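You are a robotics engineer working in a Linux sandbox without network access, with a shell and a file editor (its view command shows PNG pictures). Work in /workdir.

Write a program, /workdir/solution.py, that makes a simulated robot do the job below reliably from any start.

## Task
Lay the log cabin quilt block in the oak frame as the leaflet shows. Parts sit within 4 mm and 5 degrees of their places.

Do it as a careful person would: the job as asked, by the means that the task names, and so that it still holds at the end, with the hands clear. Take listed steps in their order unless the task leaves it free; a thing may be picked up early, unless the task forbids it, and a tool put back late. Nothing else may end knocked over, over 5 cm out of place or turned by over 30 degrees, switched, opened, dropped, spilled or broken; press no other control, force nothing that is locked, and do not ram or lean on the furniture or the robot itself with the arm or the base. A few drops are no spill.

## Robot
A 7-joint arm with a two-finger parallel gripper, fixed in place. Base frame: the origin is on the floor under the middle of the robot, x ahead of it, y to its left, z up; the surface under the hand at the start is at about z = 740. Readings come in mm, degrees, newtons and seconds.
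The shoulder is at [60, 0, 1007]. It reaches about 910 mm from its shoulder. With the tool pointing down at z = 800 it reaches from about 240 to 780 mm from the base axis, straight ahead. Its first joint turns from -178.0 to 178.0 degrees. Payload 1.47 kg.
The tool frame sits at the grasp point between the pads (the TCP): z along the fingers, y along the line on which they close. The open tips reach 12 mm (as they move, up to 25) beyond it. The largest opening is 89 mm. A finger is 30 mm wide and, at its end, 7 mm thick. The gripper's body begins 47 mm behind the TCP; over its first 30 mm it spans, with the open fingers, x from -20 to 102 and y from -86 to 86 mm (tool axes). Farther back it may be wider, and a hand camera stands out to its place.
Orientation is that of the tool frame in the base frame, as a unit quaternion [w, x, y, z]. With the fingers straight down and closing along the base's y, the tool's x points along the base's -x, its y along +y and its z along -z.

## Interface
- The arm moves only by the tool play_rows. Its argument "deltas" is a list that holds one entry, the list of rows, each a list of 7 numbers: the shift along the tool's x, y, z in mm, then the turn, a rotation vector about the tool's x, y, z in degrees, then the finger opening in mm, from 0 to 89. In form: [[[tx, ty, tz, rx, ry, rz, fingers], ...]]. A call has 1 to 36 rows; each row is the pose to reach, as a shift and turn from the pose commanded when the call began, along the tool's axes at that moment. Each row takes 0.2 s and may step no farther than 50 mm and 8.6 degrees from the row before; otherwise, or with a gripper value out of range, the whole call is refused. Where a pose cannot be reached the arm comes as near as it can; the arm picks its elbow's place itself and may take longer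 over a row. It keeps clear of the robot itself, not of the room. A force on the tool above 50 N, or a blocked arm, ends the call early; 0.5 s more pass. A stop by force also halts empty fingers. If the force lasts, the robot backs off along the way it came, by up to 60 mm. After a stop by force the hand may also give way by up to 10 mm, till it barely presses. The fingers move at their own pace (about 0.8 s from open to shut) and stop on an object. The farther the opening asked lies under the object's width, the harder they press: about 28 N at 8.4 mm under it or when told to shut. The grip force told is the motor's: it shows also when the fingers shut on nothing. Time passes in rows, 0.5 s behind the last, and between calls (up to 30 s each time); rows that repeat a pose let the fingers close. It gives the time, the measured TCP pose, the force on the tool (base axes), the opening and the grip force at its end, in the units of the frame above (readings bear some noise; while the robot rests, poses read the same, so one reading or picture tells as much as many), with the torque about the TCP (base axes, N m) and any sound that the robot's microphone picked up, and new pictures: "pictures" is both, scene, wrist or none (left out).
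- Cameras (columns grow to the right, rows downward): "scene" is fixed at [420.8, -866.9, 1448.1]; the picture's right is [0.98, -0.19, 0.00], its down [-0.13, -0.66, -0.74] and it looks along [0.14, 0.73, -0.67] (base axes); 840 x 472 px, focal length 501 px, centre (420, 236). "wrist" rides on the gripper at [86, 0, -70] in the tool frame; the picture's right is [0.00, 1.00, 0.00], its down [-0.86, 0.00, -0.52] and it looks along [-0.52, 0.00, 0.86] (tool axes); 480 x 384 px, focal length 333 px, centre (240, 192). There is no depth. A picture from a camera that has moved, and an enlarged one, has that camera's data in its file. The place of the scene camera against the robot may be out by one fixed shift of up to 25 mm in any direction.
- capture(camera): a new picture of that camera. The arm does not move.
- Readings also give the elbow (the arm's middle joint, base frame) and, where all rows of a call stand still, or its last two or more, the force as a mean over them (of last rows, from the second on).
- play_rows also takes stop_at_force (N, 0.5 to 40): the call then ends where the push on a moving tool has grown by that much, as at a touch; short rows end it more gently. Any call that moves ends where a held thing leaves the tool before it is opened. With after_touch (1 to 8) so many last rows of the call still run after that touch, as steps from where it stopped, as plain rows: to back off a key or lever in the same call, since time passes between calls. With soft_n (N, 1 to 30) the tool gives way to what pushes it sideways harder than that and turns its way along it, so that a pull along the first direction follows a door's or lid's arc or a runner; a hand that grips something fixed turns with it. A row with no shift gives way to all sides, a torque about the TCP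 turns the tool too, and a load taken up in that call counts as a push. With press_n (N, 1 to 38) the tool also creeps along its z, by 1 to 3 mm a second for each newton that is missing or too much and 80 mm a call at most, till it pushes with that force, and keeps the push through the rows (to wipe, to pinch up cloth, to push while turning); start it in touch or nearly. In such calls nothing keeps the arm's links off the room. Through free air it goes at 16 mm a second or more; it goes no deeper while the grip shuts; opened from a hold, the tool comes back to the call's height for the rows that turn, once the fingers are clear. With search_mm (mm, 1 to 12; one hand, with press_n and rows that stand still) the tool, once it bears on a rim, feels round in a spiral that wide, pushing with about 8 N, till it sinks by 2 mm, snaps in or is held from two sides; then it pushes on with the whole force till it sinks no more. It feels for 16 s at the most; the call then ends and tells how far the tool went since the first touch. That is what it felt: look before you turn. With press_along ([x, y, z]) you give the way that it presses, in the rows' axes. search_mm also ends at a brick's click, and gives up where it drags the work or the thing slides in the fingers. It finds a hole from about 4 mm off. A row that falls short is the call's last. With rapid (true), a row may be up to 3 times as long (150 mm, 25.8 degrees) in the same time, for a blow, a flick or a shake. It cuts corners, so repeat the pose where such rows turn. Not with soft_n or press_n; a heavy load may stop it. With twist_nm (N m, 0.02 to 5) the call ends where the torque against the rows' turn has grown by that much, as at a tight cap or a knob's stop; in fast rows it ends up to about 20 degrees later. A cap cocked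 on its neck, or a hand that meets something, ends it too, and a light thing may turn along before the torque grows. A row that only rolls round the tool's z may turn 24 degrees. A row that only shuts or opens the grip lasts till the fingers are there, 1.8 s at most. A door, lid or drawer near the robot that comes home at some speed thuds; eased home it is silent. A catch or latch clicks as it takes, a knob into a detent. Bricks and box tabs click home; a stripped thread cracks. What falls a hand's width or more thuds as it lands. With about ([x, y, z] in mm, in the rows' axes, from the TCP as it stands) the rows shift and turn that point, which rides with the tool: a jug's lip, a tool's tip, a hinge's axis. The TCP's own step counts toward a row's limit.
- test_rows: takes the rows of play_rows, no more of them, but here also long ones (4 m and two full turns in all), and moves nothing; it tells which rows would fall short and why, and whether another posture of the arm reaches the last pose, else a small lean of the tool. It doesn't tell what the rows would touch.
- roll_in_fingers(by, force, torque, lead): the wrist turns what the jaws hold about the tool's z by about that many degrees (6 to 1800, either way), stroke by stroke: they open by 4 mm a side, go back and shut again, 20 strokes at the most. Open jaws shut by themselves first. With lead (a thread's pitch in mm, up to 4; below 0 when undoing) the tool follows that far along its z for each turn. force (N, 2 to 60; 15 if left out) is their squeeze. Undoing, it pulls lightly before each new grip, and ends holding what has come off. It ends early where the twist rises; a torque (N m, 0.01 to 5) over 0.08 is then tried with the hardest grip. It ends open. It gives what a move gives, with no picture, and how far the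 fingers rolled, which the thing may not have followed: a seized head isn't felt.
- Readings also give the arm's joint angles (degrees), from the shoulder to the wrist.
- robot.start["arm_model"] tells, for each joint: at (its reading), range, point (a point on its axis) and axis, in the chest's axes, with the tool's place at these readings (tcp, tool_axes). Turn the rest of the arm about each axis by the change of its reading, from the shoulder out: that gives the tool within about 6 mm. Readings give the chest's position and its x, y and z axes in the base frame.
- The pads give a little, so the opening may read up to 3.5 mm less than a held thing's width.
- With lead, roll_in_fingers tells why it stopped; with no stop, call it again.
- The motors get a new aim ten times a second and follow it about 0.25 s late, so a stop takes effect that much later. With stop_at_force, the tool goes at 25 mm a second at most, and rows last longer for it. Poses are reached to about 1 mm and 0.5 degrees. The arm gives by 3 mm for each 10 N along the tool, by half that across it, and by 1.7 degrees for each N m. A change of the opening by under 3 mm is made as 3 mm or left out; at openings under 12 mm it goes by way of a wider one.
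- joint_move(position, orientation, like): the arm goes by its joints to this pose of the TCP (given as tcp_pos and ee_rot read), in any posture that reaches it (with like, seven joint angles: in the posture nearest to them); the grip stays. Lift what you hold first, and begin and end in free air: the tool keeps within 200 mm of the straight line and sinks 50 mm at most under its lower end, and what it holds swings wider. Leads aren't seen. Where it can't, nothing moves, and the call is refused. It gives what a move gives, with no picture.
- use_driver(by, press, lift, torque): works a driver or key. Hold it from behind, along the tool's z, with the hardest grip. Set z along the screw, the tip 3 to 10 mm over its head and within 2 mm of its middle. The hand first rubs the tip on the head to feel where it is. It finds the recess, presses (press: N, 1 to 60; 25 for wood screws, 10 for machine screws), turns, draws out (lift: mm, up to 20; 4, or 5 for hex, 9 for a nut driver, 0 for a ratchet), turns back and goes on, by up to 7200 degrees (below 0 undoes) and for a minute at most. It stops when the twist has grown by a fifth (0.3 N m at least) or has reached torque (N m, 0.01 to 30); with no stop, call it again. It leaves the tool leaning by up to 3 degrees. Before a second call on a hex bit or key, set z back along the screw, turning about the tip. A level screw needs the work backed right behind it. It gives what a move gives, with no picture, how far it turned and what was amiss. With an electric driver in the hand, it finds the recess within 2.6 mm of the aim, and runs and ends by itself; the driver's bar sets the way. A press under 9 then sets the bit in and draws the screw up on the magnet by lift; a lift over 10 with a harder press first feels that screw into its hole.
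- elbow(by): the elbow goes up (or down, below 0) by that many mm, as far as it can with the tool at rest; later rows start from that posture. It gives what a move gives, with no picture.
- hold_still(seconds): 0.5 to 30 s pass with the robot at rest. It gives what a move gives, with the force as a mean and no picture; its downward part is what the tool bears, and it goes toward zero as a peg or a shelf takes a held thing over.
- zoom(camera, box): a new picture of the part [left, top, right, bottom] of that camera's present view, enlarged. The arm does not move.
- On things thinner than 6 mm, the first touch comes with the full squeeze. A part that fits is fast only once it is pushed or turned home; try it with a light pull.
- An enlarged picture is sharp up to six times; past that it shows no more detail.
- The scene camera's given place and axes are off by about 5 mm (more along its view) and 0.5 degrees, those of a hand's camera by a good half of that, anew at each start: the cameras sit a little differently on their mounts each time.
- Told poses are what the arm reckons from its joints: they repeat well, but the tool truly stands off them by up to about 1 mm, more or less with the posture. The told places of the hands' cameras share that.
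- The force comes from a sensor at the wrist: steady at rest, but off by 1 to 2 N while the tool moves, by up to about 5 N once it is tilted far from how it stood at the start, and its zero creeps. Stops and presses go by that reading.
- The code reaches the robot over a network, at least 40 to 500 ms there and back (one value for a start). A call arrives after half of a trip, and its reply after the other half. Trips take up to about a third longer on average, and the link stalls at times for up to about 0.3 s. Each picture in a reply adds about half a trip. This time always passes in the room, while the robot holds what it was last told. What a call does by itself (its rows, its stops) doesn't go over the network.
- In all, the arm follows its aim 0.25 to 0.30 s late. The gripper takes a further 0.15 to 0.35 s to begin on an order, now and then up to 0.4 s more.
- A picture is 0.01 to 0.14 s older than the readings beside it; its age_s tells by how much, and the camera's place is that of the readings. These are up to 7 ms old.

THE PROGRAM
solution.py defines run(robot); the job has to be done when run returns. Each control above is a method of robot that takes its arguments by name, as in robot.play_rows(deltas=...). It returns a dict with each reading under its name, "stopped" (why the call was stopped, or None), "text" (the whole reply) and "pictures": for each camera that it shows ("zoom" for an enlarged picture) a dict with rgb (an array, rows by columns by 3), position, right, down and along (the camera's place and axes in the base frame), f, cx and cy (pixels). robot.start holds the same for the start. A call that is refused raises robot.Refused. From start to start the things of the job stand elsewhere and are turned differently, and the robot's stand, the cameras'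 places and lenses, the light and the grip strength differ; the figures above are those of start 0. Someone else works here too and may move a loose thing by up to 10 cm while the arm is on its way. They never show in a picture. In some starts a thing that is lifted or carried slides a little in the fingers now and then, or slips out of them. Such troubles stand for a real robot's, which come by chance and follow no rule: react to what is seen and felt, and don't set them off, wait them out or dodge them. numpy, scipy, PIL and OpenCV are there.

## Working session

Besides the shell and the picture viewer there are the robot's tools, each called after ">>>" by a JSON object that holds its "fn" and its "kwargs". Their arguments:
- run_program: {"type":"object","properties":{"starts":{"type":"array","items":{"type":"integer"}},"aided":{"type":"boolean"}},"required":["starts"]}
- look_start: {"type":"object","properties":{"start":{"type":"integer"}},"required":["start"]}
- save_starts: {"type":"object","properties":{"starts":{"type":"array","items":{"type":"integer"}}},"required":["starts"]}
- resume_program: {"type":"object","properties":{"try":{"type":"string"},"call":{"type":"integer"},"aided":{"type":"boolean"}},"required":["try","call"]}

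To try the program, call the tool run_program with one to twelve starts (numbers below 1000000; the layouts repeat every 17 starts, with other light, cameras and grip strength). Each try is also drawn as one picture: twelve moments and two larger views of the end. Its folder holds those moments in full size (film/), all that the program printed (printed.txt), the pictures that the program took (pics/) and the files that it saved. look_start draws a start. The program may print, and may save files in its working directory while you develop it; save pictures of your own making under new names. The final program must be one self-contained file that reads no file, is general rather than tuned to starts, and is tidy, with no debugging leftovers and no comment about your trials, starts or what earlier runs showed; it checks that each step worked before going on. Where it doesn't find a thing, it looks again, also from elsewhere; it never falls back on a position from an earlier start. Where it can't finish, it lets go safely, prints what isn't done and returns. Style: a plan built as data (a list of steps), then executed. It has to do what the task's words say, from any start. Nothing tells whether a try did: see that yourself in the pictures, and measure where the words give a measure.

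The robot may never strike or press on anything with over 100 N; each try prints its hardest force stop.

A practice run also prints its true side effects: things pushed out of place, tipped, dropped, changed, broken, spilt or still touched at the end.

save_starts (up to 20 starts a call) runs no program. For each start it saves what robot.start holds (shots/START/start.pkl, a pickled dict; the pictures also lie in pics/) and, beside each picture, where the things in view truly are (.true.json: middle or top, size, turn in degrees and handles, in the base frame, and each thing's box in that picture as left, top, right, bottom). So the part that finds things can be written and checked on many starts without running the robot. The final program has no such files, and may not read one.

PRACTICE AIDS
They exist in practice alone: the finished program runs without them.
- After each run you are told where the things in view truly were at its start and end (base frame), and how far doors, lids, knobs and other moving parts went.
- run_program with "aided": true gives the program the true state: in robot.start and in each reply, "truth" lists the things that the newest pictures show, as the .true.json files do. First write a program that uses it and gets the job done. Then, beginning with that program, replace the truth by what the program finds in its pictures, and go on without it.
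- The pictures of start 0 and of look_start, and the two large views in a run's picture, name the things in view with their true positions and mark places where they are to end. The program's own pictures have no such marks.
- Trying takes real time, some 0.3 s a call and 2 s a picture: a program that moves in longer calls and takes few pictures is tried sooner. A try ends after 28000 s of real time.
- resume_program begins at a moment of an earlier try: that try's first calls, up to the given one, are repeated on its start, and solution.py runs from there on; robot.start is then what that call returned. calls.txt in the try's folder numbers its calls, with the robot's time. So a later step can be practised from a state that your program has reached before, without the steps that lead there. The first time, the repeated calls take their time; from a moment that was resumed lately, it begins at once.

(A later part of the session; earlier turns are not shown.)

```bash
cd /workdir; cat src/c_arm.py; sed -n 1,330p src/d_job.py
```

```text
# ---------------------------------------------------------------- moving

SHOULDER = np.array([60.0, 0.0, 1007.0])
ARM_SPAN = 648.8        # shoulder to wrist, stretched
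WRIST_OFFSET = 76.0
WRIST_TO_TCP = 247.0
OUT_OF_REACH = "out of reach"
OPEN = 89.0
TIP_THICK = 6.3         # a finger's thickness over its last 8 mm
CAMERA = np.array([86.0, 0.0, -70.0])
CAMERA_TILT = 31.0      # with this tilt of the tool the camera looks straight down
SIGHT = turn([0, -CAMERA_TILT, 0]) @ UP

# A stretch of a move; what is None stays as it is.  step is in mm a row.
Leg = namedtuple("Leg", "position axes grip step", defaults=(None, None, None, 40.0))
PAUSE = Leg()


class Setback(Exception):
    """An attempt failed; it can be made again after a new look."""


class Stuck(Exception):
    """The job cannot go on."""


def outward(point):
    return heading(point - SHOULDER)


def spare_reach(position, axes):
    to_shoulder = SHOULDER - (position - WRIST_TO_TCP * axes[:, 2])
    along = to_shoulder @ axes[:, 2]
    across = math.sqrt(max(to_shoulder @ to_shoulder - along ** 2, 0))
    return ARM_SPAN - math.hypot(across - WRIST_OFFSET, along)


def hand_points(opening):
    """Points on the outside of the fingers and of the hand, in the tool's axes."""
    half, tip = opening / 2, tip_reach(opening)
    across, body = np.linspace(-15, 15, 5), max(55, half + 42)
    one_side = np.vstack([
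        grid(across, half + np.array([0, TIP_THICK]), [tip]),
        grid(across, half + np.array([0, 13]), [tip - 8, tip - 20]),
        grid((-18, 18), [half + 28], [tip - 42]),
        grid((-20, 30), (20, body), (-47, -77)),
        grid((70, 102), (0, 25, 50), (-47, -77)),
        grid((-50, 20, 110), (0, 60), (-110, -160)),
    ])
    return np.vstack([one_side, one_side * [1, -1, 1]])


def between(start, end, share):
    """The pose that share of the way from start to end; the hand turns by way of straight ahead."""
    a, b = tool_angles(start[1]), tool_angles(end[1])
    return start[0] + share * (end[0] - start[0]), tool_axes(*(a + share * (b - a)))


class Arm:
    """Moves to poses in the base frame and keeps the last readings."""

    def __init__(self, robot):
        self.robot = robot
        self.grip = OPEN
        self.note(robot.start)

    def note(self, reply):
        self.reply = reply
        self.tcp, self.axes = tool_pose(reply)
        self.width = reply["grip_width"]
        self.stopped = reply.get("stopped") or (OUT_OF_REACH if OUT_OF_REACH in reply.get("text", "") else None)

    def call(self, control, **arguments):
        try:
            self.note(getattr(self.robot, control)(**arguments))
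        except self.robot.Refused as refusal:
            raise Setback(f"a move was refused ({refusal})") from refusal

    def is_wound_up(self):
        """Whether the wrist has flipped over or the elbow has swung far out."""
        joints = self.reply["joint angles"]
        return abs(joints[4]) > 90 or abs(joints[2]) > 70

    def move(self, *legs, picture=False, **options):
        """Runs the legs in a row.  Gives True if they ran to their end."""
        pose, grip, poses = (self.tcp, self.axes), self.grip, []
        for leg in (*legs, PAUSE) if picture else legs:
            goal = (pose[0] if leg.position is None else leg.position, pose[1] if leg.axes is None else leg.axes)
            grip = grip if leg.grip is None else leg.grip
            swing = np.linalg.norm(tool_angles(goal[1]) - tool_angles(pose[1]))
            count = max(1, math.ceil(np.linalg.norm(goal[0] - pose[0]) / leg.step),
                        math.ceil(swing / min(7.0, leg.step)))
            poses += [(*between(pose, goal, k / count), grip) for k in range(1, count + 1)]
            pose = goal
        while poses:
            rows = []
            while poses and len(rows) < 36 and not (rows and np.linalg.norm(rows[-1][3:6]) > 160):
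                position, axes, self.grip = poses.pop(0)
                rotation = Rotation.from_matrix(self.axes.T @ axes).as_rotvec(degrees=True)
                rows.append([float(v) for v in (*(position - self.tcp) @ self.axes, *rotation, self.grip)])
            wanted = "wrist" if picture and not poses else "none"
            self.call("play_rows", deltas=[rows], pictures=wanted, **options)
            if self.stopped:
                return False
        return True

    def swing_to(self, position, axes):
        """A move by the joints, into the usual posture with the elbow up."""
        x, y, z, w = Rotation.from_matrix(axes).as_quat()
        base = outward(position)
        self.call("joint_move", position=[float(v) for v in position], orientation=[float(v) for v in (w, x, y, z)],
                  like=[base, 0, 0, 110, 0, 60, float(base - tool_angles(axes)[0])])

    def pose_for(self, held, box):
        """The tool pose that brings a part, held thus in the tool's axes, to box."""
        axes = box.axes @ held.axes.T
        return box.centre - axes @ held.centre, axes


# ---------------------------------------------------------------- the job

DEEP_GRIP = 12.0        # how far the tips go down the sides of a strip
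SHALLOW_GRIP = 7.5      # the same where there is no room for fingers beside a part
IN_VIEW = 68.0          # a held strip's end shows in the picture up to this far from the TCP
STAND_OFF = 19.5        # strips are set down this far from their wall, for the fingers
SHORT_OF_WALL = 4.5     # a part is dipped into the frame this far from the wall that it then feels for
TIP_OVER = 51.0         # a part that lies on its side falls flat when let go at this roll
ATTEMPTS = 16

# A direct grip is one from which the part can be laid.
Grip = namedtuple("Grip", "cost position axes opening direct")


def lookout(y):
    """A tool pose high over the table, with the camera looking straight down."""
    return np.array([628, y, NOMINAL_TABLE + 387]), tool_axes(0, CAMERA_TILT)


class Job:
    def __init__(self, robot):
        self.arm = Arm(robot)
        self.mount = np.zeros(6)    # the wrist camera's mounting error
        self.table_chroma = None
        self.table = NOMINAL_TABLE
        self.table_outline = None
        self.middle = None          # of the frame, at the height of its floor
        self.yaw = None             # of the frame's top
        self.leaflet = None
        self.loose = {}             # part: where it was last seen
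        self.laid = []
        self.part = None            # the part being laid
        self.held = None            # that part while in the fingers, as a box in the tool's axes
        self.misfit = False         # whether it failed to go in between the laid strips

    # ------------------------------------------------------------ the room

    def place(self, part):
        """Where the part lies when it is home; its length points away from the robot."""
        along = self.yaw + part.side + 90
        along = min((wrap(along), wrap(along + 180)), key=lambda a: abs(wrap(a - outward(self.middle))))
        centre = self.middle + part.x * unit(self.yaw) + part.y * unit(self.yaw + 90) + THICK / 2 * UP
        return Box.flat(part_size(part), centre + (part != LAST) * play(part) / 2 * self.wallward(part), along)

    def wallward(self, part):
        return unit(self.yaw + part.side)

    def set_down_place(self, part):
        return self.place(part).shifted(-(part != LAST) * STAND_OFF * self.wallward(part))

    def wall_height(self, direction):
        """Over the floor, of the wall of the free space that lies in this direction."""
        lined = any(self.wallward(part) @ direction > 0.7 for part in self.laid)
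        return THICK if lined else RIM - FLOOR

    def frame_boxes(self):
        foot, width = at_height(self.middle, self.table), FRAME_OUTER - FRAME_INNER
        boxes = [Box.flat([2 * FRAME_OUTER, 2 * FRAME_OUTER, FLOOR], foot + FLOOR / 2 * UP, self.yaw),
                 Box.flat([36, 30, RIM], foot + RING_AT * unit(self.yaw) + RIM / 2 * UP, self.yaw)]
        for side in self.yaw + np.array([TOP, RIGHT, BOTTOM, LEFT]):
            rim = foot + (FRAME_INNER + width / 2) * unit(side) + RIM / 2 * UP
            boxes.append(Box.flat([width, 2 * FRAME_OUTER, RIM], rim, side))
            for end in (-1, 1):
                block = foot + 118 * unit(side) + end * 98 * unit(side + 90) + 7 * UP
                boxes.append(Box.flat([16, 58, 14], block, side))
        return boxes

    def other_parts(self, part):
        boxes = {**self.loose, **{laid: self.place(laid) for laid in self.laid}}
        return {other: box for other, box in boxes.items() if other != part}

    def obstacles(self, part):
        return [*self.other_parts(part).values(), *self.frame_boxes()] + [self.leaflet] * bool(self.leaflet)

    def room_for_hand(self, position, axes, opening, boxes):
        """How much the hand has to spare; it may come close to floors, but not to the leaflet."""
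        points = position + hand_points(opening) @ axes.T
        allowances = [2 if box.size[2] == FLOOR else -8 if box is self.leaflet else 0 for box in boxes]
        return min([box.distance(points).min() + allowance for box, allowance in zip(boxes, allowances)]
                   + [points[:, 2].min() - self.table + 2])

    def room_by_leaflet(self, position, axes, opening=OPEN):
        if self.leaflet is None:
            return np.inf
        points = hand_points(opening)
        if self.held:
            points = np.vstack([points, self.held.corners()])
        return self.leaflet.distance(position + points @ axes.T).min()

    def carry_height(self):
        """Over the table, a carried part's underside clears the laid block at this height."""
        return self.table + FLOOR + THICK + 14

    # ------------------------------------------------------------ getting about

    def route(self, position, axes):
        """Legs to the pose; they draw back towards the robot where reach or the leaflet call for it."""
        start, goal = (self.arm.tcp, self.arm.axes), (position, axes)
        opening = self.arm.width if self.held else OPEN
        room = min(20, self.room_by_leaflet(*start, opening) - 1, self.room_by_leaflet(*goal, opening) - 1)
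        reach = min(10, spare_reach(*start) - 1, spare_reach(*goal) - 1)
        for back in (0, 30, 60, 100, 160):
            stops = [start] + [(p - back * unit(outward(p)), a) for p, a in (start, goal) if back] + [goal]
            poses = [between(a, b, share) for a, b in zip(stops, stops[1:]) for share in np.linspace(0, 1, 12)]
            if all(spare_reach(*pose) >= reach and self.room_by_leaflet(*pose, opening) >= room for pose in poses):
                break
        return [Leg(*stop, step=30 if self.held else 42) for stop in stops[1:]]

    def travel(self, position, axes, grip=None, picture=False):
        """Goes from one pose in free air to another."""
        self.go(*[leg._replace(grip=grip) for leg in self.route(position, axes)], picture=picture)
        return self.view() if picture else None

    def go(self, *legs, picture=False):
        done = self.arm.move(*legs, picture=picture)
        self.check_hold()
        if not done:
            raise Setback(f"the arm did not get there ({self.arm.stopped})")

    def feel(self, *legs, force):
        """Runs the legs till something is touched.  Gives True if it was."""
        touched = not self.arm.move(*legs, stop_at_force=force)
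        self.check_hold()
        if self.arm.stopped == OUT_OF_REACH:
            raise Setback(f"the arm did not get there ({OUT_OF_REACH})")
        return touched

    def check_hold(self):
        if self.held:
            self.loose[self.part] = self.held.carried_to(self.arm.tcp, self.arm.axes)
            if self.arm.width < 8 or "left the tool" in (self.arm.stopped or ""):
                self.held = None
                raise Setback("it slipped out of the fingers")

    # ------------------------------------------------------------ looking

    def view(self):
        view = View(self.arm.reply, self.mount)
        if self.table_chroma is not None:
            view.classify(self.table_chroma)
        return view

    def look(self, target, distance, yaw=0.0, lean=20):
        """A view of the target from that far off.

        The hand is turned by yaw from pointing away from the robot, and its fingers lean away
        from the robot by lean degrees, or by more where reach or the leaflet call for it.
        """
        for lean in range(lean, 61, 4):
            axes = turn([0, 0, outward(target)]) @ turn([0, -lean, 0]) @ tool_axes(yaw)
            position = target - axes @ (CAMERA + distance * SIGHT)
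            if spare_reach(position, axes) > 12 and self.room_by_leaflet(position, axes) > 20:
                return self.travel(position, axes, OPEN, picture=True)
        return self.look(target - 40 * unit(outward(target)), distance, yaw)

    def survey(self, wide):
        """Views of the table from high up."""
        if not wide:
            return [self.travel(*lookout(y), OPEN, picture=True) for y in (-100, -390, 200)]
        rows = ((480, (380, 130, -130, -380, -600)), (760, (-560, -280, 0, 280)))
        return [self.look(np.array([x, y, self.table]), 490, lean=28) for x, ys in rows for y in ys]

    def sightings(self, view, colour):
        """What lies about in this colour: for each patch the part that fits it or None, a box and a score."""
        hidden = [self.place(p) for p in self.laid if p.colour == colour] + [self.leaflet] * bool(self.leaflet)
        wanted = [p for p in PARTS if p.colour == colour and p not in self.laid]
        for blob in find_blobs(view, colour, 250, [box.grown(1.5) for box in hidden]):
            box, score, part = max(((*flat_part(blob, p, self.table), p) for p in wanted), key=lambda fit: fit[1])
            yield part if score > 0.3 else None, box, score

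    def update(self, views):
        """Notes the loose parts that the views show lying flat on the table; gives their scores."""
        best = {}
        for view, colour in itertools.product(views, {p.colour for p in PARTS if p not in self.laid}):
            for part, box, score in self.sightings(view, colour):
                if part is not None and score > best.get(part, 0):
                    best[part], self.loose[part] = score, box
        return best

    def hints(self, part):
        """Spots at which to look for the part: where it was last seen, then wherever its colour shows."""
        if part in self.loose:
            yield self.loose[part].centre
        for wide in (False, True):
            views = self.survey(wide)
            self.update(views)
            patches = [s for view in views for s in self.sightings(view, part.colour)]
            patches.sort(key=lambda s: (s[0] != part, s[0] is not None, -s[1].size[0]))
            spots = []
            for _, box, _ in patches:
                if len(spots) < 4 and all(np.linalg.norm(box.centre - spot) > 40 for spot in spots):
                    spots.append(box.centre)
            yield from spots

    def locate(self, part, thorough):
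        """Where the part lies now; one view will do for a part flat on the table, unless thorough."""
        for hint in self.hints(part):
            view = self.look(at_height(hint, self.table + THICK), 250)
            if self.update([view]).get(part, 0) > 0.8 and not thorough:
                return self.loose[part]
            spots = [box.centre for match, box, _ in self.sightings(view, part.colour) if match in (part, None)]
            box = self.study(part, min(spots or [hint], key=lambda spot: np.linalg.norm(spot - hint)))
            if box:
                self.loose[part] = box
                return box
        raise Stuck(f"the {part.name} was not found")

    def study(self, part, spot):
        """The part, lying in any way near the spot, from views from four sides; None if it isn't there."""
        spot = at_height(spot, self.table + THICK)
        views = [self.look(spot, 235, yaw, lean) for yaw, lean in ((0, 32), (95, 4), (0, 0), (-95, 4))]
        others = self.obstacles(part)
        twins = [box for other, box in self.other_parts(part).items() if other.colour == part.colour]
        box, score = tumbled_part(views, part, spot, others, twins)
        if score < 0.5:
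            return None
        support = min(self.table + np.array([0, FLOOR, THICK, RIM, FLOOR + THICK]),
                      key=lambda height: abs(height + box.size[2] / 2 - box.centre[2]))
        flat = Box.flat(box.size, at_height(box.centre, support + box.size[2] / 2), box.yaw)
        flat, flat_score = fit_box(views, flat, part.colour, (2, 2, 0, 0, 0, 2), others=others)
        return flat if flat_score > score - 0.08 else box

    # ------------------------------------------------------------ getting ready

    def find_things(self):
        """Finds the frame, the leaflet and the parts, and learns how the camera sits."""
        self.arm.swing_to(*lookout(-100))
        views = []
        for wide in (False, True):
            views += self.survey(wide)
            self.table_chroma = np.median(np.concatenate([v.chroma[v.clear] for v in views[:3]]), 0)
            for view in views:
                view.classify(self.table_chroma)
            (_, middle, yaw), overview = max(((find_frame(v), v) for v in views), key=lambda f: f[0][0])
            middle, yaw, _, share = fit_frame([overview], middle, yaw, self.mount, False, (6, 3))
            if share > 0.7:
                break
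        else:
            raise Stuck("the frame was not found")
        self.middle, self.yaw = middle - (RIM - FLOOR) * UP, yaw
        self.leaflet = find_leaflet(views, self.middle, self.table)
        self.measure_frame(overview)
        for view in views:
            view.remount(self.mount)
        self.leaflet = find_leaflet(views, self.middle, self.table)
        self.table_outline = table_outline(views, self.table)
        self.update(views)

    def measure_frame(self, overview):
        arm, ahead = self.arm, outward(self.middle)
        ahead += wrap(self.yaw - ahead, 90)
        close = [self.travel(self.middle + 10 * unit(yaw) + 178 * UP, tool_axes(yaw, 8), picture=True)
                 for yaw in ahead + np.array([90, 0, -90])]
        above = self.travel(self.middle - 38 * unit(ahead) + 186 * UP, tool_axes(ahead, CAMERA_TILT), picture=True)
        self.travel(self.middle + 55 * UP, tool_axes(ahead), grip=0)
        if not self.feel(Leg(self.middle, step=2), force=3):
            raise Stuck("the frame's floor was not felt")
        self.middle[2] = arm.tcp[2] - tip_reach(0)
        self.table = self.middle[2] - FLOOR
        self.go(Leg(arm.tcp + 60 * UP, step=20))
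        rim = self.middle + (RIM - FLOOR) * UP
        rim, yaw, self.mount, share = fit_frame([overview, above] + close, rim, self.yaw, self.mount, True,
                                                (12, 7, 4, 2.5, 2))
        self.middle = at_height(rim, self.middle[2])
        self.yaw, margin = ring_side(above, rim, yaw)
        if share < 0.7 or margin < 1.3:
            raise Stuck("the frame could not be measured")

    # ------------------------------------------------------------ picking up

    def grip_options(self, part, box):
        """Ways to set the fingers on the part, the likeliest first."""
        length, width, height = box.size
        nearest, farthest = max(0, length / 2 - IN_VIEW), max(0, length / 2 - 22)
        depths = [SHALLOW_GRIP] if part == LAST or height != THICK else [DEEP_GRIP, SHALLOW_GRIP]
        options = []
        for quarter, along, tilt, skew, spare, depth in itertools.product(
                range(0, 360, 90 if length == width else 180), {nearest, *np.arange(8 - length / 2, length / 2 - 7, 6)},
                range(-18 if box.lean > 3 else 0, 56, 9), (0, -15, 15, -30, 30), (14, 8), depths):
            direct = (not tilt and not skew and nearest <= along <= farthest
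                      and depth == depths[0] and height == THICK and box.lean < 0.1)
            cost = 0.04 * (along - nearest) if direct else 12 + 0.04 * abs(along) + 2 * (depths[0] - depth)
            cost += (tilt and 12 + 0.15 * abs(tilt)) + 0.4 * abs(skew) + (14 - spare) / 2
            options.append((cost, direct, quarter, along, tilt, skew, spare, depth))
        return sorted(options)

    def choose_grip(self, part, box):
        """The best grip that the arm reaches and the hand has room for, or None."""
        length, width, height = box.size
        near = [b for b in self.obstacles(part) if b.distance(box.centre) < length / 2 + 140]
        tip, best = tip_reach(width), None
        for cost, direct, quarter, along, tilt, skew, spare, depth in self.grip_options(part, box):
            if best and cost >= best.cost:
                break
            local = turn([0, 0, quarter + skew]) @ FLIP @ turn([0, tilt, 0])
            offset = along * unit(quarter) - local @ [-0.2 * tilt, 0, tip - 6]
            offset[2] = height / 2 - depth + abs(15 * local[2, 0]) - tip * local[2, 2]
            position, axes = box.point(offset), box.axes @ local
            if abs(wrap(tool_angles(axes)[0] - outward(position))) > 105 or spare_reach(position, axes) < 5:
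                continue
            opening = min(OPEN, (width + 30 * abs(unit(skew)[1])) / unit(skew)[0] + spare)
            room = self.room_for_hand(position, axes, opening, near)
            cost += 4 * max(0, 4.5 - room)
            if room < 0.5 or (best and cost >= best.cost):
                continue
            # Jaws that close askew swing the part round.
            swung = squared(box.seen_from(position, axes)).carried_to(position, axes)
            if not skew or is_free(swung, near):
                best = Grip(cost, position, axes, opening, direct)
        return best

    def pick(self, part, box, grip, check_end):
        """Takes the part and lifts it; with check_end only if its end shows where it was measured."""
        arm = self.arm
        away = UP - grip.axes[:, 1] * grip.axes[2, 1]
        view = self.travel(grip.position + 62 * away, grip.axes, grip=max(grip.opening, 70), picture=True)
        freedom = (2, 2, 0, 0, 0, 2) if box.lean < 0.1 else (1, 1, 0.3, 0.5, 0.3, 1)
        seen, score = fit_box([view], box, part.colour, freedom, others=self.obstacles(part))
        if score < 0.25:
            raise Setback("it is not where it was")
        position = grip.position + seen.centre - box.centre
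        self.loose[part] = seen
        self.go(Leg(position + 26 * away, grip.axes, grip.opening, 20), PAUSE, Leg(grip=grip.opening))
        if self.feel(Leg(position, grip.axes, step=4), force=4) and arm.tcp[2] > position[2] + 2:
            raise Setback("the fingers met something on the way down")
        self.go(Leg(grip=0), PAUSE, picture=check_end)
        held = squared(seen.seen_from(arm.tcp, arm.axes))
        gripped = abs(arm.width - seen.size[1]) < 2.5
        if gripped and check_end:
            expected = held.carried_to(arm.tcp, arm.axes)
```

```bash
cd /workdir; sed -n '331,$p' src/d_job.py
```

```text
            gripped = fit_box([self.view()], expected, part.colour, (1.5, 0.7, 0.7, 0.3, 0.5, 0.5))[1] > 0.5
        if not gripped:
            self.go(Leg(grip=min(OPEN, max(grip.opening, arm.width + 6))))
            raise Setback("the fingers did not close on it as planned")
        self.held = held
        self.go(Leg(arm.tcp + max(self.carry_height() - seen.corners()[:, 2].min(), 20) * UP, step=12))

    def drag(self, part, box):
        """Frees a part that the fingers cannot get at: presses on its top and slides it."""
        others = self.obstacles(part)
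        flanks = grid((-15, 0, 15), (-box.size[1] / 2, box.size[1] / 2), [0])
        moves = []
        for direction in box.yaw + np.arange(0, 360, 45):
            for distance in range(6, 81, 3):
                moved = box.shifted(distance * unit(direction))
                if not is_free(moved, others):
                    break
                points = at_height(moved.centre, self.table + FLOOR + 5) + flanks @ turn([0, 0, box.yaw]).T
                room = min(b.distance(points).min() for b in others if b.size[2] != FLOOR)
                too_far = max(0, np.linalg.norm((moved.centre - SHOULDER)[:2]) - 690)
                moves.append((min(room, 22) - 0.3 * too_far - 0.05 * distance, distance * unit(direction)))
        top = box.point([0, 0, box.size[2] / 2])
        poses = [(top - axes @ [-15 * (tilt > 0), 0, tip_reach(0)], axes) for tilt in range(0, 61, 10)
                 for axes in [tool_axes(outward(top) + (tilt == 0) * wrap(box.yaw - outward(top), 180), tilt)]]
        poses = [pose for pose in poses if spare_reach(*pose) > 5 and self.room_by_leaflet(*pose, 0) > 8]
        if not moves or not poses:
            raise Stuck(f"there is no way to get at the {part.name}")
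        shift, (position, axes) = max(moves, key=lambda move: move[0])[1], poses[0]
        self.travel(position + 35 * UP, axes, grip=0)
        self.go(Leg(grip=0))
        if self.feel(Leg(position + 9 * UP, axes, step=4), Leg(position - 8 * UP, axes, step=1.5), force=3):
            self.arm.move(PAUSE, PAUSE, Leg(self.arm.tcp + shift, step=2.5), PAUSE,
                          press_n=5, press_along=[float(v) for v in -UP @ axes])
        self.loose[part] = box.shifted(shift)
        self.go(Leg(self.arm.tcp + 35 * UP, step=12))

    # ------------------------------------------------------------ setting aside

    def free_spots(self, part):
        """Clear places on the table, nearest first, from which the part can be gripped for laying."""
        size, obstacles = self.held.size, self.obstacles(part)
        area = grid(np.linspace(-1, 1, 13) * (size[0] / 2 + 8), np.linspace(-1, 1, 5) * (size[1] / 2 + 18), [0])
        spots = []
        for radius, bearing, skew in itertools.product(range(350, 641, 20), range(-60, 61, 4), (0, -35, 35, -70, 70)):
            centre = at_height(SHOULDER + radius * unit(bearing), self.table + size[2] / 2)
            cost = np.linalg.norm(centre - self.arm.tcp) + np.linalg.norm(centre - self.middle) + 2 * abs(skew)
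            spots.append((cost, centre, bearing + skew))
        for _, centre, yaw in sorted(spots, key=lambda spot: spot[0]):
            box = Box.flat(size, centre, yaw)
            points = at_height(centre, self.table + THICK / 2) + area @ box.axes.T
            if (all(b.distance(points).min() > 10 for b in obstacles)
                    and all(cv2.pointPolygonTest(self.table_outline, (float(x), float(y)), True) > 5
                            for x, y, _ in box.corners()[::2])):
                yield box

    def set_down_poses(self, part):
        """Tool poses that put the held part on the table; one gripped by its broad faces is left to tip over."""
        obstacles = self.obstacles(part)
        for spot in self.free_spots(part):
            for roll in (TIP_OVER, -TIP_OVER) if self.held.size[1] == THICK else (0,):
                box = spot.moved([0, 0, 0, roll, 0, 0])
                box = box.shifted((self.table - box.corners()[:, 2].min()) * UP)
                position, axes = self.arm.pose_for(self.held, box)
                if (spare_reach(position, axes) > 10
                        and self.room_for_hand(position, axes, self.arm.width, obstacles) > 2):
                    yield position, axes

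    def set_aside(self, part):
        """Puts the held part down on a clear bit of the table, to be taken anew."""
        arm, refused = self.arm, []
        for position, axes in self.set_down_poses(part):
            if any(np.linalg.norm(position - other) < 50 for other in refused):
                continue
            self.travel(position + (self.carry_height() - self.table) * UP, axes)
            if not self.feel(Leg(position + 9 * UP, axes, step=5), force=3):
                self.feel(Leg(position - 8 * UP, axes, step=1.5), force=2.5)
            if arm.tcp[2] < position[2] + 12:
                if self.held.size[1] == THICK:
                    self.go(Leg(arm.tcp + 2.5 * UP))
                self.let_go(6 if self.held.size[1] == THICK else 10)
                return
            self.go(Leg(arm.tcp + 35 * UP, step=12))
            refused.append(position)
        raise Stuck(f"there is no room to put the {part.name} down")

    def let_go(self, spare, rise=45):
        arm, self.held = self.arm, None
        away = UP - arm.axes[:, 1] * arm.axes[2, 1]
        clear = arm.tcp + 14 * away / np.linalg.norm(away)
        self.go(Leg(grip=arm.width + spare))
        self.go(Leg(clear, step=7), Leg(at_height(clear, arm.tcp[2] + rise), step=12))

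    # ------------------------------------------------------------ laying

    def insert(self, part):
        """Lowers the held part into the frame: it dips its front end, feels for the wall and comes level.

        The last part has walls all round, so it dips a corner and feels for two of them.
        """
        arm, spot = self.arm, self.set_down_place(part)
        ahead, left = spot.axes[:, 0], spot.axes[:, 1]
        walls = [ahead, left] if part == LAST else [ahead]
        front, back = self.wall_height(ahead), self.wall_height(-ahead)
        dip = 5.0 if front < THICK or part == LAST else 7.0
        pitch = math.degrees(math.asin(max(0, back + 4 - front + dip) / part.length))
        slanted = spot.axes @ turn([-pitch * (part == LAST), pitch, 0])
        nose = np.array([part.length / 2, part.width / 2 * (part == LAST), dip - THICK / 2])

        def pose(point, axes):
            return arm.pose_for(self.held, Box(spot.size, point - axes @ nose, axes))

        entry = at_height(spot.point(nose), self.middle[2] + front) + (play(part) / 2 - SHORT_OF_WALL) * sum(walls)
        self.travel(*pose(at_height(entry, self.carry_height() + dip), slanted))
        self.go(Leg(*pose(entry + (dip + 6) * UP, slanted), step=8), PAUSE)
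        self.misfit = True
        position, axes = pose(entry, slanted)
        if self.feel(Leg(position, axes, step=2), force=2):
            if arm.tcp[2] > position[2] + dip - 1.5:
                raise Setback("it met something over its place")
            self.go(Leg(arm.tcp + 2 * UP, axes))
        for wall in walls:
            if not self.feel(Leg(arm.tcp + (SHORT_OF_WALL + 5) * wall, axes, step=0.6), force=2):
                raise Setback("it did not find the wall")
            if wall is not walls[-1]:
                self.go(Leg(arm.tcp - 1.5 * wall, axes), PAUSE)
        level = pose(self.loose[part].point(nose) - 0.4 * play(part) * walls[-1], spot.axes)
        seat = at_height(level[0], arm.pose_for(self.held, spot)[0][2])
        lowest = seat[2] - 4
        if part == LAST:
            seat[2] = lowest = self.middle[2] + THICK + 1.2 + tip_reach(part.width)
        # Rubbing on a wall stops the hand as well, so it goes on for as long as it gains depth.
        for _ in range(4):
            height = arm.tcp[2]
            legs = [Leg(*level, step=1.0)] * int(height > level[0][2] + 0.5)
            touched = self.feel(*legs, Leg(at_height(seat, lowest), level[1], step=1.2), force=3.5)
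            if not touched or arm.tcp[2] < seat[2] + 2.5 or arm.tcp[2] > height - 1.5:
                break
        if arm.tcp[2] > seat[2] + (3.5 if part == LAST else 5.5):
            raise Setback("it did not go down into its place")
        self.misfit = False
        self.let_go(8 if part == LAST else 5, 22)

    def lies_in_lane(self, part, box):
        """Whether the part lies flat on the frame's floor, so that a push brings it home."""
        place = self.place(part)
        if box.size[2] != THICK or box.lean > 5 or askew(box, place) > 12 or abs(box.centre[2] - place.centre[2]) > 2.5:
            return False
        behind = box.centre - (part.width / 2 + 19) * self.wallward(part)
        free = part == LAST or all(b.distance(behind) > 0 for b in self.obstacles(part))
        return free and abs(place.local(box.centre)[0]) < 5

    def push_home(self, part, box):
        """Pushes a strip that lies in the frame against its wall, with the shut finger tips."""
        arm, place, out = self.arm, self.place(part), self.wallward(part)
        axes = tool_axes(place.yaw)
        home = at_height(place.centre - (part.width / 2 + TIP_THICK) * out, self.middle[2] + THICK - 6 + tip_reach(0))
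        start = home + ((box.centre - place.centre) @ out - 4 - 15 * abs(box.axes[:, 0] @ out)) * out
        self.travel(at_height(start, self.carry_height() + tip_reach(0) - 6), axes, grip=0)
        self.go(Leg(grip=0))
        if self.feel(Leg(start, axes, step=3), force=3):
            raise Setback("the fingers met something behind it")
        self.feel(Leg(home - 3 * out, step=3), Leg(home + 9 * out, step=0.9), force=4)
        short, back = (home - arm.tcp) @ out, arm.tcp - 6 * out
        self.go(Leg(back, step=3), PAUSE, PAUSE, Leg(back + 25 * UP, step=12))
        if not -5 < short < 2.5:
            raise Setback("the push did not end at the wall")

    def press_home(self, part):
        """Presses the last part down till it is level with the others."""
        place = self.place(part)
        home = place.centre + (THICK / 2 + tip_reach(0)) * UP
        self.travel(home + 18 * UP, tool_axes(place.yaw), grip=0)
        self.go(Leg(grip=0))
        self.feel(Leg(home - 4 * UP, step=1.5), force=5)
        proud = self.arm.tcp[2] - home[2]
        self.go(Leg(home + 30 * UP, step=12))
        if abs(proud) > 2:
            raise Setback("it does not lie level with the others")

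    def firm_up(self):
        """Pushes the innermost strips against their walls again."""
        self.misfit = False
        for part in self.laid[-4:]:
            self.push_home(part, self.place(part).shifted(-10 * self.wallward(part)))

    def is_home(self, part, box):
        place = self.place(part)
        ends = box.point(grid((-part.length / 2, part.length / 2), [0], [0]))
        return (box.size[2] == THICK and np.linalg.norm(box.centre - place.centre) < 4.5 and box.lean < 5
                and askew(box, place) < 4 and np.abs(ends[:, 2] - place.centre[2]).max() < 4)

    def seen_home(self, part, views):
        place = self.place(part)
        guesses = [place.moved([along, 0, 0, 0, 0, 0]) for along in (0, -1.5, 1.5)]
        box, score = best_fit(views, guesses, part.colour, (1.5, 1.5, 2, 1, 2, 1.5), self.obstacles(part))
        return score > 0.6 and self.is_home(part, box)

    def confirm(self, part):
        place = self.place(part)
        self.loose[part] = place
        along, across = (wrap(yaw - outward(place.centre)) for yaw in (place.yaw, heading(-self.wallward(part))))
        views = [self.look(place.centre, 215, yaw, 0) for yaw in (along, across if abs(across) < 135 else 0)]
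        if not self.seen_home(part, views):
            box = self.study(part, place.centre)
            if not box or not self.is_home(part, box):
                raise Setback("it is not seen in its place")

    def attempt(self, part, thorough):
        """One step nearer to having the part laid.  Gives True once it is."""
        box = self.locate(part, thorough)
        if not self.lies_in_lane(part, box):
            if self.misfit and box.centre[2] < self.table + FLOOR:
                self.firm_up()
                return False
            grip = self.choose_grip(part, box)
            if grip is None:
                self.drag(part, box)
                return False
            self.pick(part, box, grip, check_end=grip.direct and not thorough)
            if not grip.direct:
                self.set_aside(part)
                return False
            self.insert(part)
            box = self.set_down_place(part)
        if part == LAST:
            self.press_home(part)
        else:
            self.push_home(part, box)
        self.confirm(part)
        return True

    def back_off(self):
        """Up out of the way, with nothing in the hand."""
        arm = self.arm
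        self.go(Leg(at_height(arm.tcp, max(arm.tcp[2], self.carry_height() + 32)), step=10))
        if self.held:
            self.set_aside(self.part)

    def unwind(self):
        """Brings the arm back into its usual posture if it has left it."""
        arm = self.arm
        if arm.is_wound_up():
            position = at_height(SHOULDER + 480 * unit(outward(arm.tcp)), self.table + 260)
            self.go(Leg(at_height(arm.tcp, max(arm.tcp[2], self.table + 120))))
            arm.move(*self.route(position, arm.axes))
            arm.swing_to(position, tool_axes(outward(position)))

    def lay(self, part):
        self.part, self.misfit, failed = part, False, False
        for _ in range(ATTEMPTS):
            try:
                if failed:
                    self.back_off()
                self.unwind()
                if self.attempt(part, thorough=failed):
                    self.laid.append(part)
                    del self.loose[part]
                    return
                failed = False
            except Setback as setback:
                print(f"{part.name}: {setback}; trying again")
                failed = True
        raise Stuck(f"the {part.name} could not be laid")

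    def check_block(self):
        views = [self.look(self.middle + THICK * UP, 300, yaw, 8) for yaw in (80, -10)]
        wrong = [part.name for part in PARTS if not self.seen_home(part, views)]
        if wrong:
            raise Stuck("not seen in place: " + ", ".join(wrong))

    def give_up(self):
        """Leaves the hand empty and clear of everything."""
        for _ in range(2):
            with contextlib.suppress(Setback, Stuck):
                self.back_off()
                return
        with contextlib.suppress(Setback):
            if self.held:
                self.feel(Leg(at_height(self.arm.tcp, self.table + 20), step=3), force=2.5)
                self.let_go(8)


def run(robot):
    job = Job(robot)
    plan = [("find the frame and the parts", job.find_things, ())]
    plan += [(f"lay the {part.name}", job.lay, (part,)) for part in PARTS]
    plan += [("check the block", job.check_block, ())]
    for done, (_, step, arguments) in enumerate(plan):
        try:
            step(*arguments)
        except (Stuck, Setback) as trouble:
            print(f"Stopped: {trouble}. Not done: " + "; ".join(title for title, _, _ in plan[done:]))
            job.give_up()
            return
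    print("The block is laid.")
```

```bash
cd /workdir; cat dev/steps.py dev/lg.py dev/ts.py dev/hook.py dev/drops.py; ls runs | tail -20
```

```text
# condensed sequence of actions with the true pose of a part
import sys
exec(open('/workdir/dev/lg.py').read().split("if __name__")[0])
L=load(sys.argv[1]); a,b=int(sys.argv[2]),int(sys.argv[3]); name=sys.argv[4]; last=None; T=None; out=[]
KEY=('study','drag','pick','set_aside','insert','push_home','press_home','confirm','firm_up','survey','unwind','locate','back_off')
for i,l in enumerate(L[:b]):
    for t in l.get('truth') or []:
        if t['name'].startswith(name) and l['pictures']: T=t
    k=next((k for k in KEY if k in l['stack']),None)
    if i>=a and k!=last: out.append('%d %s'%(i,k)+(' (%d %d %d y%d t%d)'%(*T['centre'],T['yaw'],T['tilt']) if k in('study','pick','drag','push_home') else ''))
    last=k
print('; '.join(out))
import pickle,sys,glob
exec(open('/workdir/dev/clean.py').read())
from PIL import Image
def load(name):
    L=pickle.load(open(glob.glob('/workdir/runs/%s/log.pkl'%name)[0],'rb'))
    for l in L:
        for p in l['pictures'].values(): p['rgb']=cv2.imdecode(p['rgb'],1)
    return L
def show(L,a,b,part=None):
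    for i in range(a,min(b,len(L))):
        l=L[i]; p,R=tool_pose(l); n,kw=l['call']; st=l.get('stopped') or ''
        t=[t for t in l.get('truth') or [] if part and t['name'].startswith(part)] if l['pictures'] else []
        print(i,'/'.join(l['stack'][-2:])[-22:],len(kw['deltas'][0]) if 'deltas' in kw else n,'P'*bool(l['pictures']),*p,*tool_angles(R).round(1),'F',*l['contact_force'],'w',l['grip_width'],'TOUCH' if 'as much' in st else st[:70],*([*t[0]['centre'],t[0]['yaw'],t[0]['tilt']] if t else []))
def montage(ims,n=3,fn='/tmp/a.png'):
    ims=list(ims); ims+= [ims[0]*0]*(-len(ims)%n)
    Image.fromarray(np.vstack([np.hstack(ims[k:k+n]) for k in range(0,len(ims),n)])).save(fn)
def draw(v,boxes,sc=1.0):
    im=cv2.resize(v.image.astype('u1'),None,fx=sc,fy=sc,interpolation=cv2.INTER_CUBIC)
    im=(255*(im/255)**0.7).astype('u1')
    for b,col in boxes:
        P=(v.project(b.corners())+.5)*sc-.5
        for i in range(8):
            for j in (1,2,4):
                if i&j==0: cv2.line(im,tuple((P[i]*16).astype(int).tolist()),tuple((P[i|j]*16).astype(int).tolist()),col,1,cv2.LINE_AA,4)
    return im
class Done(BaseException): pass
class Fake:
    class Refused(Exception): pass
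    def __init__(s,L,upto=None): s.L=L; s.i=0; s.start=L[0]; s.upto=upto or len(L)-1
    def __getattr__(s,n):
        def f(**kw):
            s.i+=1
            if s.i>s.upto: raise Done()
            return s.L[s.i]
        return f
def setup(L):
    """job after find_things, replayed"""
    r=Fake(L); j=Job(r); j.find_things(); return j
def view(j,l):
    v=View(l,j.mount); v.classify(j.table_chroma); return v
if __name__=='__main__':
    show(load(sys.argv[1]),int(sys.argv[2]),int(sys.argv[3]),sys.argv[4] if len(sys.argv)>4 else None)
import sys,time
exec(open('/workdir/dev/lg.py').read().split("if __name__")[0])
D=pickle.load(open('/workdir/dev/st.pkl','rb'))
def prep(d):
    j=Job.__new__(Job); j.__dict__.update(d['job']); j.leaflet=None; j.laid=PARTS[:d['k']]
    j.loose={p:Box.flat(part_size(p),d['loose'][p.name]['centre'],d['loose'][p.name]['yaw']) for p in PARTS if p.name in d['loose']}
    vs=[view(j,l) for l in d['ls']]; it=iter(vs); j.look=lambda *a,**k:next(it)
    return j,vs,PARTS[d['k']]
def errs(d,box):
    t=d['truth']; b=box; k=int(np.argmin(b.size)); tilt=math.degrees(math.acos(abs(b.axes[2,k]))); tt=min(t['tilt'],180-t['tilt'])
    return np.linalg.norm(b.centre-t['centre']),abs(tilt-tt),abs(wrap(b.yaw-t['yaw'],90)),tt
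if __name__=='__main__':
    sel=[int(a) for a in sys.argv[1:]] or range(len(D)); E=[]; t0=time.time()
    for n in sel:
        d=D[n]; j,vs,part=prep(d); box=j.study(part,d['spot'])
        e=errs(d,box) if box else (99,99,99,d['truth']['tilt']); E.append(e)
        if e[0]>3 or e[1]>5 or e[2]>4 or len(sel)<10: print(n,d['name'],d['i'],part.name,d['truth']['centre'],np.round(e,1),box and round(box.lean,1))
    E=np.array(E); print(len(E),'median',np.median(E,0).round(1),'p90',np.percentile(E,90,0).round(1),'s/each %.1f'%((time.time()-t0)/len(E)))


# ======== development hook
import pickle as _pk, sys as _sys, traceback as _tb, time as _time
_LOG=[]; _EV=[]; _TRUE={}; _inject=None
class _Proxy:
    def __init__(s,r):
        s._r=r; s.Refused=r.Refused; s.start=r.start; s._keep('start',{},r.start)
    def _keep(s,name,kw,r):
        f=_sys._getframe(2); st=[]
        while f:
            if f.f_code.co_name in Job.__dict__: st.append(f.f_code.co_name)
            f=f.f_back
        d={k:v for k,v in r.items() if k not in('arm_model',)}
        d['pictures']={k:{**p,'rgb':cv2.imencode('.png',np.asarray(p['rgb'],'u1'))[1]} for k,p in (r.get('pictures') or {}).items()}
        d['call']=(name,kw); d['stack']=st[::-1]; _LOG.append(d)
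        for t in r.get('truth') or []: _TRUE[t['name']]=t
    def __getattr__(s,name):
        def f(**kw):
            r=_inject(s,name,kw) if _inject else None
            if r is None: r=getattr(s._r,name)(**kw)
            s._keep(name,kw,r); return r
        return f
_print=print
def print(*a): _print('[%d t=%.0f]'%(len(_LOG)-1,_LOG[-1].get('time_s',0)),*a)
_run=run
def run(robot):
    try: _run(_Proxy(robot))
    except Exception: _print(_tb.format_exc())
    finally: _pk.dump(_LOG,open('log.pkl','wb'))

_rng=None; _dropped={}
def _inject(s,name,kw):
    """practice only: lets go of the held part at a random moment, to exercise the recovery"""
    global _rng
    if _rng is None: _rng=np.random.default_rng(int(abs(_LOG[0]['tcp_pos'][0])*10+abs(_LOG[0]['tcp_pos'][1]))+SEED)
    l=_LOG[-1]
    if not(name=='play_rows' and 12<l['grip_width']<43 and l['finger_force']>15 and kw['deltas'][0][-1][6]==0): return
    f=_sys._getframe(2); st=[]; job=None
    while f:
        st.append(f.f_code.co_name)
        if isinstance(f.f_locals.get('self'),Job): job=f.f_locals['self']
        f=f.f_back
    if job.held is None or _dropped.get(job.part,0)>=1 or 'insert' not in st: return
    rows=kw['deltas'][0]; travel='travel' in st
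    if _rng.random()>(P_TRAVEL if travel else P_LOW): return
    _dropped[job.part]=1
    k=max(1,int(round(len(rows)*(1-_rng.random()**1.5*(0.75 if travel else 1)))))
    r=s._r.play_rows(**{**kw,'deltas':[rows[:k]],'pictures':'none'})
    if travel:
        roll=_rng.choice([0,1,1])*_rng.uniform(-55,55); yaw=_rng.uniform(-20,20); n=8
        dx,dy=_rng.uniform(-12,12,2)
        r=s._r.play_rows(deltas=[[[dx*i/n,dy*i/n,-8*i/n,roll*i/n,0,yaw*i/n,0] for i in range(1,n+1)]],pictures='none')
        r=s._r.play_rows(deltas=[[[0,0,0,0,0,0,l['grip_width']+25]]],pictures='none')
        r=s._r.play_rows(deltas=[[[0,0,-12,0,0,0,l['grip_width']+25]]],pictures='none')
        r=s._r.play_rows(deltas=[[[0,0,0,-roll*i/n,0,-yaw*i/n,0] for i in range(1,n+1)]],pictures='none')
    else:
        r=s._r.play_rows(deltas=[[[0,0,0,0,0,0,l['grip_width']+7]]],pictures='none')
        r=s._r.play_rows(deltas=[[[0,0,-8*i,0,0,0,l['grip_width']+7] for i in (1,2,3)]],pictures='none')
    r=dict(r); r['stopped']='test drop: the held thing left the tool'
    return r
SEED=0; P_TRAVEL=0.7; P_LOW=0.3
010_start0
010_start4
010_start5
010_start6
010_start7
010_start8
011_start0
011_start5
011_start6
011_start8
012_start0
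012_start6
013_start0
013_start6
014_start1
014_start2
014_start3
014_start4
014_start5
014_start7
```

```bash
cd /workdir; python3 dev/steps.py 014_start2 285 460 "short pink"; echo; python3 dev/lg.py 014_start2 296 345 "short pink"; echo; python3 dev/lg.py 013_start6 112 130 "short blue"; cat runs/013_start6/printed.txt | head
```

```text
285 pick (606 -146 771 y7 t89); 290 set_aside; 296 locate; 297 study (513 -274 750 y-32 t90); 301 pick (513 -274 750 y-32 t90); 306 set_aside; 312 locate; 313 study (514 -273 750 y-32 t90); 317 pick (514 -273 750 y-32 t90); 322 set_aside; 328 locate; 329 study (514 -274 750 y-32 t90); 333 pick (514 -274 750 y-32 t90); 338 set_aside; 344 locate; 345 study (514 -273 750 y-32 t90); 349 pick (514 -273 750 y-32 t90); 354 set_aside; 360 locate; 361 study (515 -273 750 y-32 t90); 365 pick (515 -273 750 y-32 t90); 370 set_aside; 376 locate; 377 study (515 -273 750 y-32 t90); 381 pick (515 -273 750 y-32 t90); 386 set_aside; 392 locate; 393 study (515 -274 750 y-32 t90); 397 pick (515 -274 750 y-32 t90); 402 set_aside; 408 unwind; 411 locate; 412 study (515 -274 750 y-32 t90); 416 pick (515 -274 750 y-32 t90); 421 set_aside; 427 locate; 428 study (514 -273 750 y-32 t90); 432 pick (514 -273 750 y-32 t90); 437 set_aside; 443 locate; 444 study (515 -273 750 y-32 t90); 448 pick (515 -273 750 y-32 t90); 453 set_aside; 459 locate

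296 travel/go 9 P 501.7 -275.8 906.8 -31.5 20.4 -0.1 F 0.3 -0.4 -0.3 w 88.8  513.0 -274.0 750.0 -32.0 90
297 travel/go 3 P 479.5 -252.2 885.3 -31.4 31.9 0.2 F 0.8 -0.3 -0.3 w 88.8  513.0 -274.0 750.0 -32.0 90
298 travel/go 16 P 522.4 -235.0 887.5 64.2 -0.2 -3.9 F 0.1 -0.2 -0.2 w 88.8  513.0 -274.0 750.0 -32.0 90
299 travel/go 15 P 543.7 -290.4 887.4 -31.0 0.2 -0.2 F 0.3 0.0 -0.2 w 88.8  513.0 -274.0 750.0 -32.0 90
300 travel/go 15 P 485.8 -295.3 887.1 -126.0 -0.4 3.8 F 0.2 -0.4 -0.2 w 88.8  513.0 -274.0 750.0 -32.0 90
301 travel/go 15 P 513.6 -273.8 839.5 -31.4 0.1 -0.1 F 0.2 -0.2 0.1 w 70.0  513.0 -274.0 750.0 -32.0 90
302 pick/go 4  512.7 -274.1 803.4 -31.4 -0.1 0.2 F 0.2 -0.4 -0.1 w 30.0 
303 pick/feel 7  513.7 -273.5 777.1 -31.4 -0.1 0.2 F 0.3 -0.1 0.3 w 30.0 
304 pick/go 2  513.7 -273.6 777.4 -31.7 -0.1 0.1 F 0.3 -0.3 -0.2 w 15.8 
305 pick/go 4  513.5 -273.1 819.3 -31.7 -0.1 -0.0 F 0.2 -0.5 -0.3 w 15.8 
306 travel/go 8  499.2 -299.1 812.4 -31.7 0.2 50.8 F 0.4 -0.1 -0.1 w 15.8 
307 set_aside/feel 7  498.1 -299.5 777.4 -31.8 -0.3 51.1 F 0.3 -0.1 -0.1 w 15.8 
308 set_aside/feel 11  497.7 -299.4 769.3 -32.3 -0.1 51.2 F 0.1 -0.4 0.7 w 15.8 TOUCH
309 set_aside/go 1  497.6 -299.1 771.2 -32.3 -0.1 51.2 F 0.4 -0.3 -0.3 w 15.8 
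310 let_go/go 1  497.6 -299.2 771.1 -32.3 -0.1 51.2 F 0.5 -0.5 0.2 w 22.1 
311 let_go/go 6  491.7 -308.0 816.1 -32.3 -0.1 51.2 F 0.1 -0.2 -0.2 w 22.1 
312 travel/go 9 P 501.4 -275.4 906.8 -32.1 20.0 0.1 F 0.6 -0.4 0.1 w 88.8  514.0 -273.0 750.0 -32.0 90
313 travel/go 3 P 480.8 -251.5 885.9 -30.2 31.9 -0.5 F 0.8 -0.5 -0.2 w 88.8  514.0 -273.0 750.0 -32.0 90
314 travel/go 16 P 522.4 -235.9 886.6 64.2 0.0 -4.1 F 0.2 -0.4 0.2 w 88.8  514.0 -273.0 750.0 -32.0 90
315 travel/go 15 P 544.7 -289.1 887.6 -31.1 0.1 -0.1 F 0.3 -0.1 -0.2 w 88.8  514.0 -273.0 750.0 -32.0 90
316 travel/go 15 P 487.0 -294.8 887.2 -125.5 -0.4 3.9 F 0.4 -0.3 0.0 w 88.8  514.0 -273.0 750.0 -32.0 90
317 travel/go 15 P 513.2 -273.2 839.8 -32.7 -0.2 -0.2 F 0.0 0.0 0.0 w 70.0  514.0 -273.0 750.0 -32.0 90
318 pick/go 4  514.2 -272.6 803.3 -32.2 0.4 -0.0 F 0.2 -0.1 -0.2 w 30.0 
319 pick/feel 7  513.9 -273.4 776.9 -32.2 -0.2 0.2 F 0.2 -0.1 0.1 w 30.0 
320 pick/go 2  513.9 -273.4 777.0 -32.2 -0.2 0.2 F 0.0 -0.2 0.1 w 15.8 
321 pick/go 4  513.6 -273.4 819.6 -32.2 -0.2 0.2 F -0.1 -0.2 -0.3 w 15.8 
322 travel/go 8  498.8 -298.6 811.6 -31.9 -0.0 51.0 F 0.3 -0.2 -0.2 w 15.8 
323 set_aside/feel 7  499.0 -298.7 778.0 -31.8 -0.1 50.9 F 0.1 -0.4 -0.1 w 15.8 
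324 set_aside/feel 12  498.0 -299.3 769.1 -31.8 -0.1 50.9 F 0.2 -0.4 0.6 w 15.8 TOUCH
325 set_aside/go 1  497.8 -299.1 771.2 -31.8 -0.1 50.9 F 0.2 -0.4 -0.5 w 15.8 
326 let_go/go 1  498.1 -299.0 772.2 -31.8 -0.1 50.9 F 0.4 -0.3 -0.2 w 22.1 
327 let_go/go 6  491.6 -307.8 816.3 -31.8 -0.1 50.9 F -0.1 -0.5 0.0 w 22.1 
328 travel/go 9 P 501.8 -276.7 906.9 -32.2 19.9 -0.0 F 0.3 -0.5 0.0 w 88.8  514.0 -274.0 750.0 -32.0 90
329 travel/go 3 P 478.2 -254.3 885.7 -31.5 31.8 0.1 F 0.9 -0.3 0.0 w 88.8  514.0 -274.0 750.0 -32.0 90
330 travel/go 16 P 519.6 -238.7 887.4 63.8 -0.3 -4.1 F 0.4 -0.3 -0.1 w 88.8  514.0 -274.0 750.0 -32.0 90
331 travel/go 15 P 543.0 -293.7 886.6 -31.2 0.0 -0.1 F 0.3 -0.2 -0.1 w 88.8  514.0 -274.0 750.0 -32.0 90
332 travel/go 15 P 482.9 -298.2 887.4 -126.4 -0.5 4.1 F 0.6 -0.2 -0.1 w 88.8  514.0 -274.0 750.0 -32.0 90
333 travel/go 15 P 514.0 -273.0 838.8 -31.8 -0.2 -0.1 F 0.2 0.0 -0.4 w 70.0  514.0 -274.0 750.0 -32.0 90
334 pick/go 4  512.7 -273.8 803.8 -31.8 -0.2 -0.1 F 0.4 -0.3 0.0 w 30.0 
335 pick/feel 7  513.5 -273.9 777.8 -32.3 0.6 0.2 F 0.3 -0.1 0.2 w 30.0 
336 pick/go 2  513.5 -273.9 777.8 -32.3 0.6 0.2 F 0.4 -0.1 0.2 w 15.8 
337 pick/go 4  513.9 -273.4 819.8 -32.3 0.4 0.1 F 0.2 0.0 -0.5 w 15.8 
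338 travel/go 8  498.6 -300.6 812.2 -32.2 0.0 51.2 F 0.5 -0.4 -0.5 w 15.8 
339 set_aside/feel 7  497.8 -298.6 778.7 -32.6 0.4 51.0 F 0.6 -0.4 -0.2 w 15.8 
340 set_aside/feel 12  498.4 -299.7 769.5 -32.6 0.3 50.9 F 0.4 -0.4 0.3 w 15.8 TOUCH
341 set_aside/go 1  498.3 -299.3 771.3 -32.6 0.3 50.9 F 0.6 -0.3 -0.6 w 15.8 
342 let_go/go 1  498.2 -299.1 772.5 -32.4 0.3 50.9 F 0.5 -0.2 -0.4 w 22.1 
343 let_go/go 6  492.3 -308.6 817.2 -32.4 0.3 50.8 F 0.2 -0.2 -0.8 w 22.1 
344 travel/go 9 P 502.1 -275.6 906.0 -31.8 20.2 0.2 F 0.8 -0.4 -0.2 w 88.8  514.0 -273.0 750.0 -32.0 90

112 travel/go 16 P 619.5 -261.1 887.5 66.6 -0.4 -4.1 F -0.4 0.0 -0.3 w 88.7  630.0 -19.0 760.0 0.0 0
113 travel/go 15 P 645.2 -313.6 887.0 -28.2 -0.0 0.0 F -0.4 0.1 -0.3 w 88.7  630.0 -19.0 760.0 0.0 0
114 travel/go 15 P 585.7 -322.3 887.4 -123.0 -0.2 3.9 F -0.1 0.1 -0.1 w 88.7  630.0 -19.0 760.0 0.0 0
115 travel/go 18 P 611.9 -295.3 839.0 -9.9 0.2 -0.2 F -0.3 0.0 -0.1 w 70.0  630.0 -19.0 760.0 0.0 0
116 pick/go 4  612.4 -295.2 803.8 -10.0 -0.0 0.3 F -0.2 0.2 0.0 w 29.9 
117 pick/feel 7  611.5 -295.7 776.5 -9.5 -0.2 -0.1 F -0.4 0.0 -0.1 w 29.9 
118 pick/go 2  611.5 -295.7 776.8 -9.5 -0.1 -0.1 F -0.3 0.0 -0.1 w 16.0 
119 pick/go 4  611.1 -295.8 818.6 -9.5 -0.2 -0.1 F -0.4 -0.1 -0.4 w 16.0 
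120 travel/go 11 P 456.0 -266.4 811.8 -66.6 -0.1 50.8 F -0.1 -0.1 -0.2 w 16.0  630.0 -19.0 760.0 0.0 0
121 set_aside/feel 7  455.8 -265.5 778.1 -67.0 0.0 50.9 F -0.3 0.2 -0.4 w 16.0 
122 set_aside/feel 12  455.7 -265.6 775.9 -67.1 0.1 50.7 F -0.2 0.3 -0.5 w 16.0 TOUCH
123 set_aside/go 1  455.8 -265.4 777.9 -67.1 -0.4 51.1 F -0.5 0.1 -0.6 w 16.0 
124 let_go/go 1  455.9 -265.3 777.9 -67.1 -0.4 51.1 F -0.5 0.1 -0.2 w 22.1 
125 let_go/go 7  444.8 -269.6 822.9 -67.1 -0.3 51.0 F -0.2 0.1 -0.4 w 22.1 
126 travel/go 11 P 467.2 -254.3 906.8 -32.0 20.2 0.3 F -0.4 -0.1 -0.1 w 88.7  630.0 -19.0 760.0 0.0 0
127 travel/go 7 P 501.6 -260.8 830.4 -67.6 0.3 0.0 F -0.4 0.0 -0.1 w 70.0  630.0 -19.0 760.0 0.0 0
128 pick/go 4  501.2 -260.8 794.9 -67.6 0.3 0.0 F -0.2 0.0 0.1 w 34.0 
129 pick/feel 7  501.1 -260.2 769.3 -67.0 -0.2 -0.3 F -0.3 -0.1 -0.1 w 34.0 
[108 t=237] long pink strip: it slipped out of the fingers; trying again
[203 t=439] short green strip: it slipped out of the fingers; trying again
[397 t=865] red square: it is not seen in its place; trying again
[403 t=883] Stopped: there is no way to get at the red square. Not done: lay the red square; check the block
```

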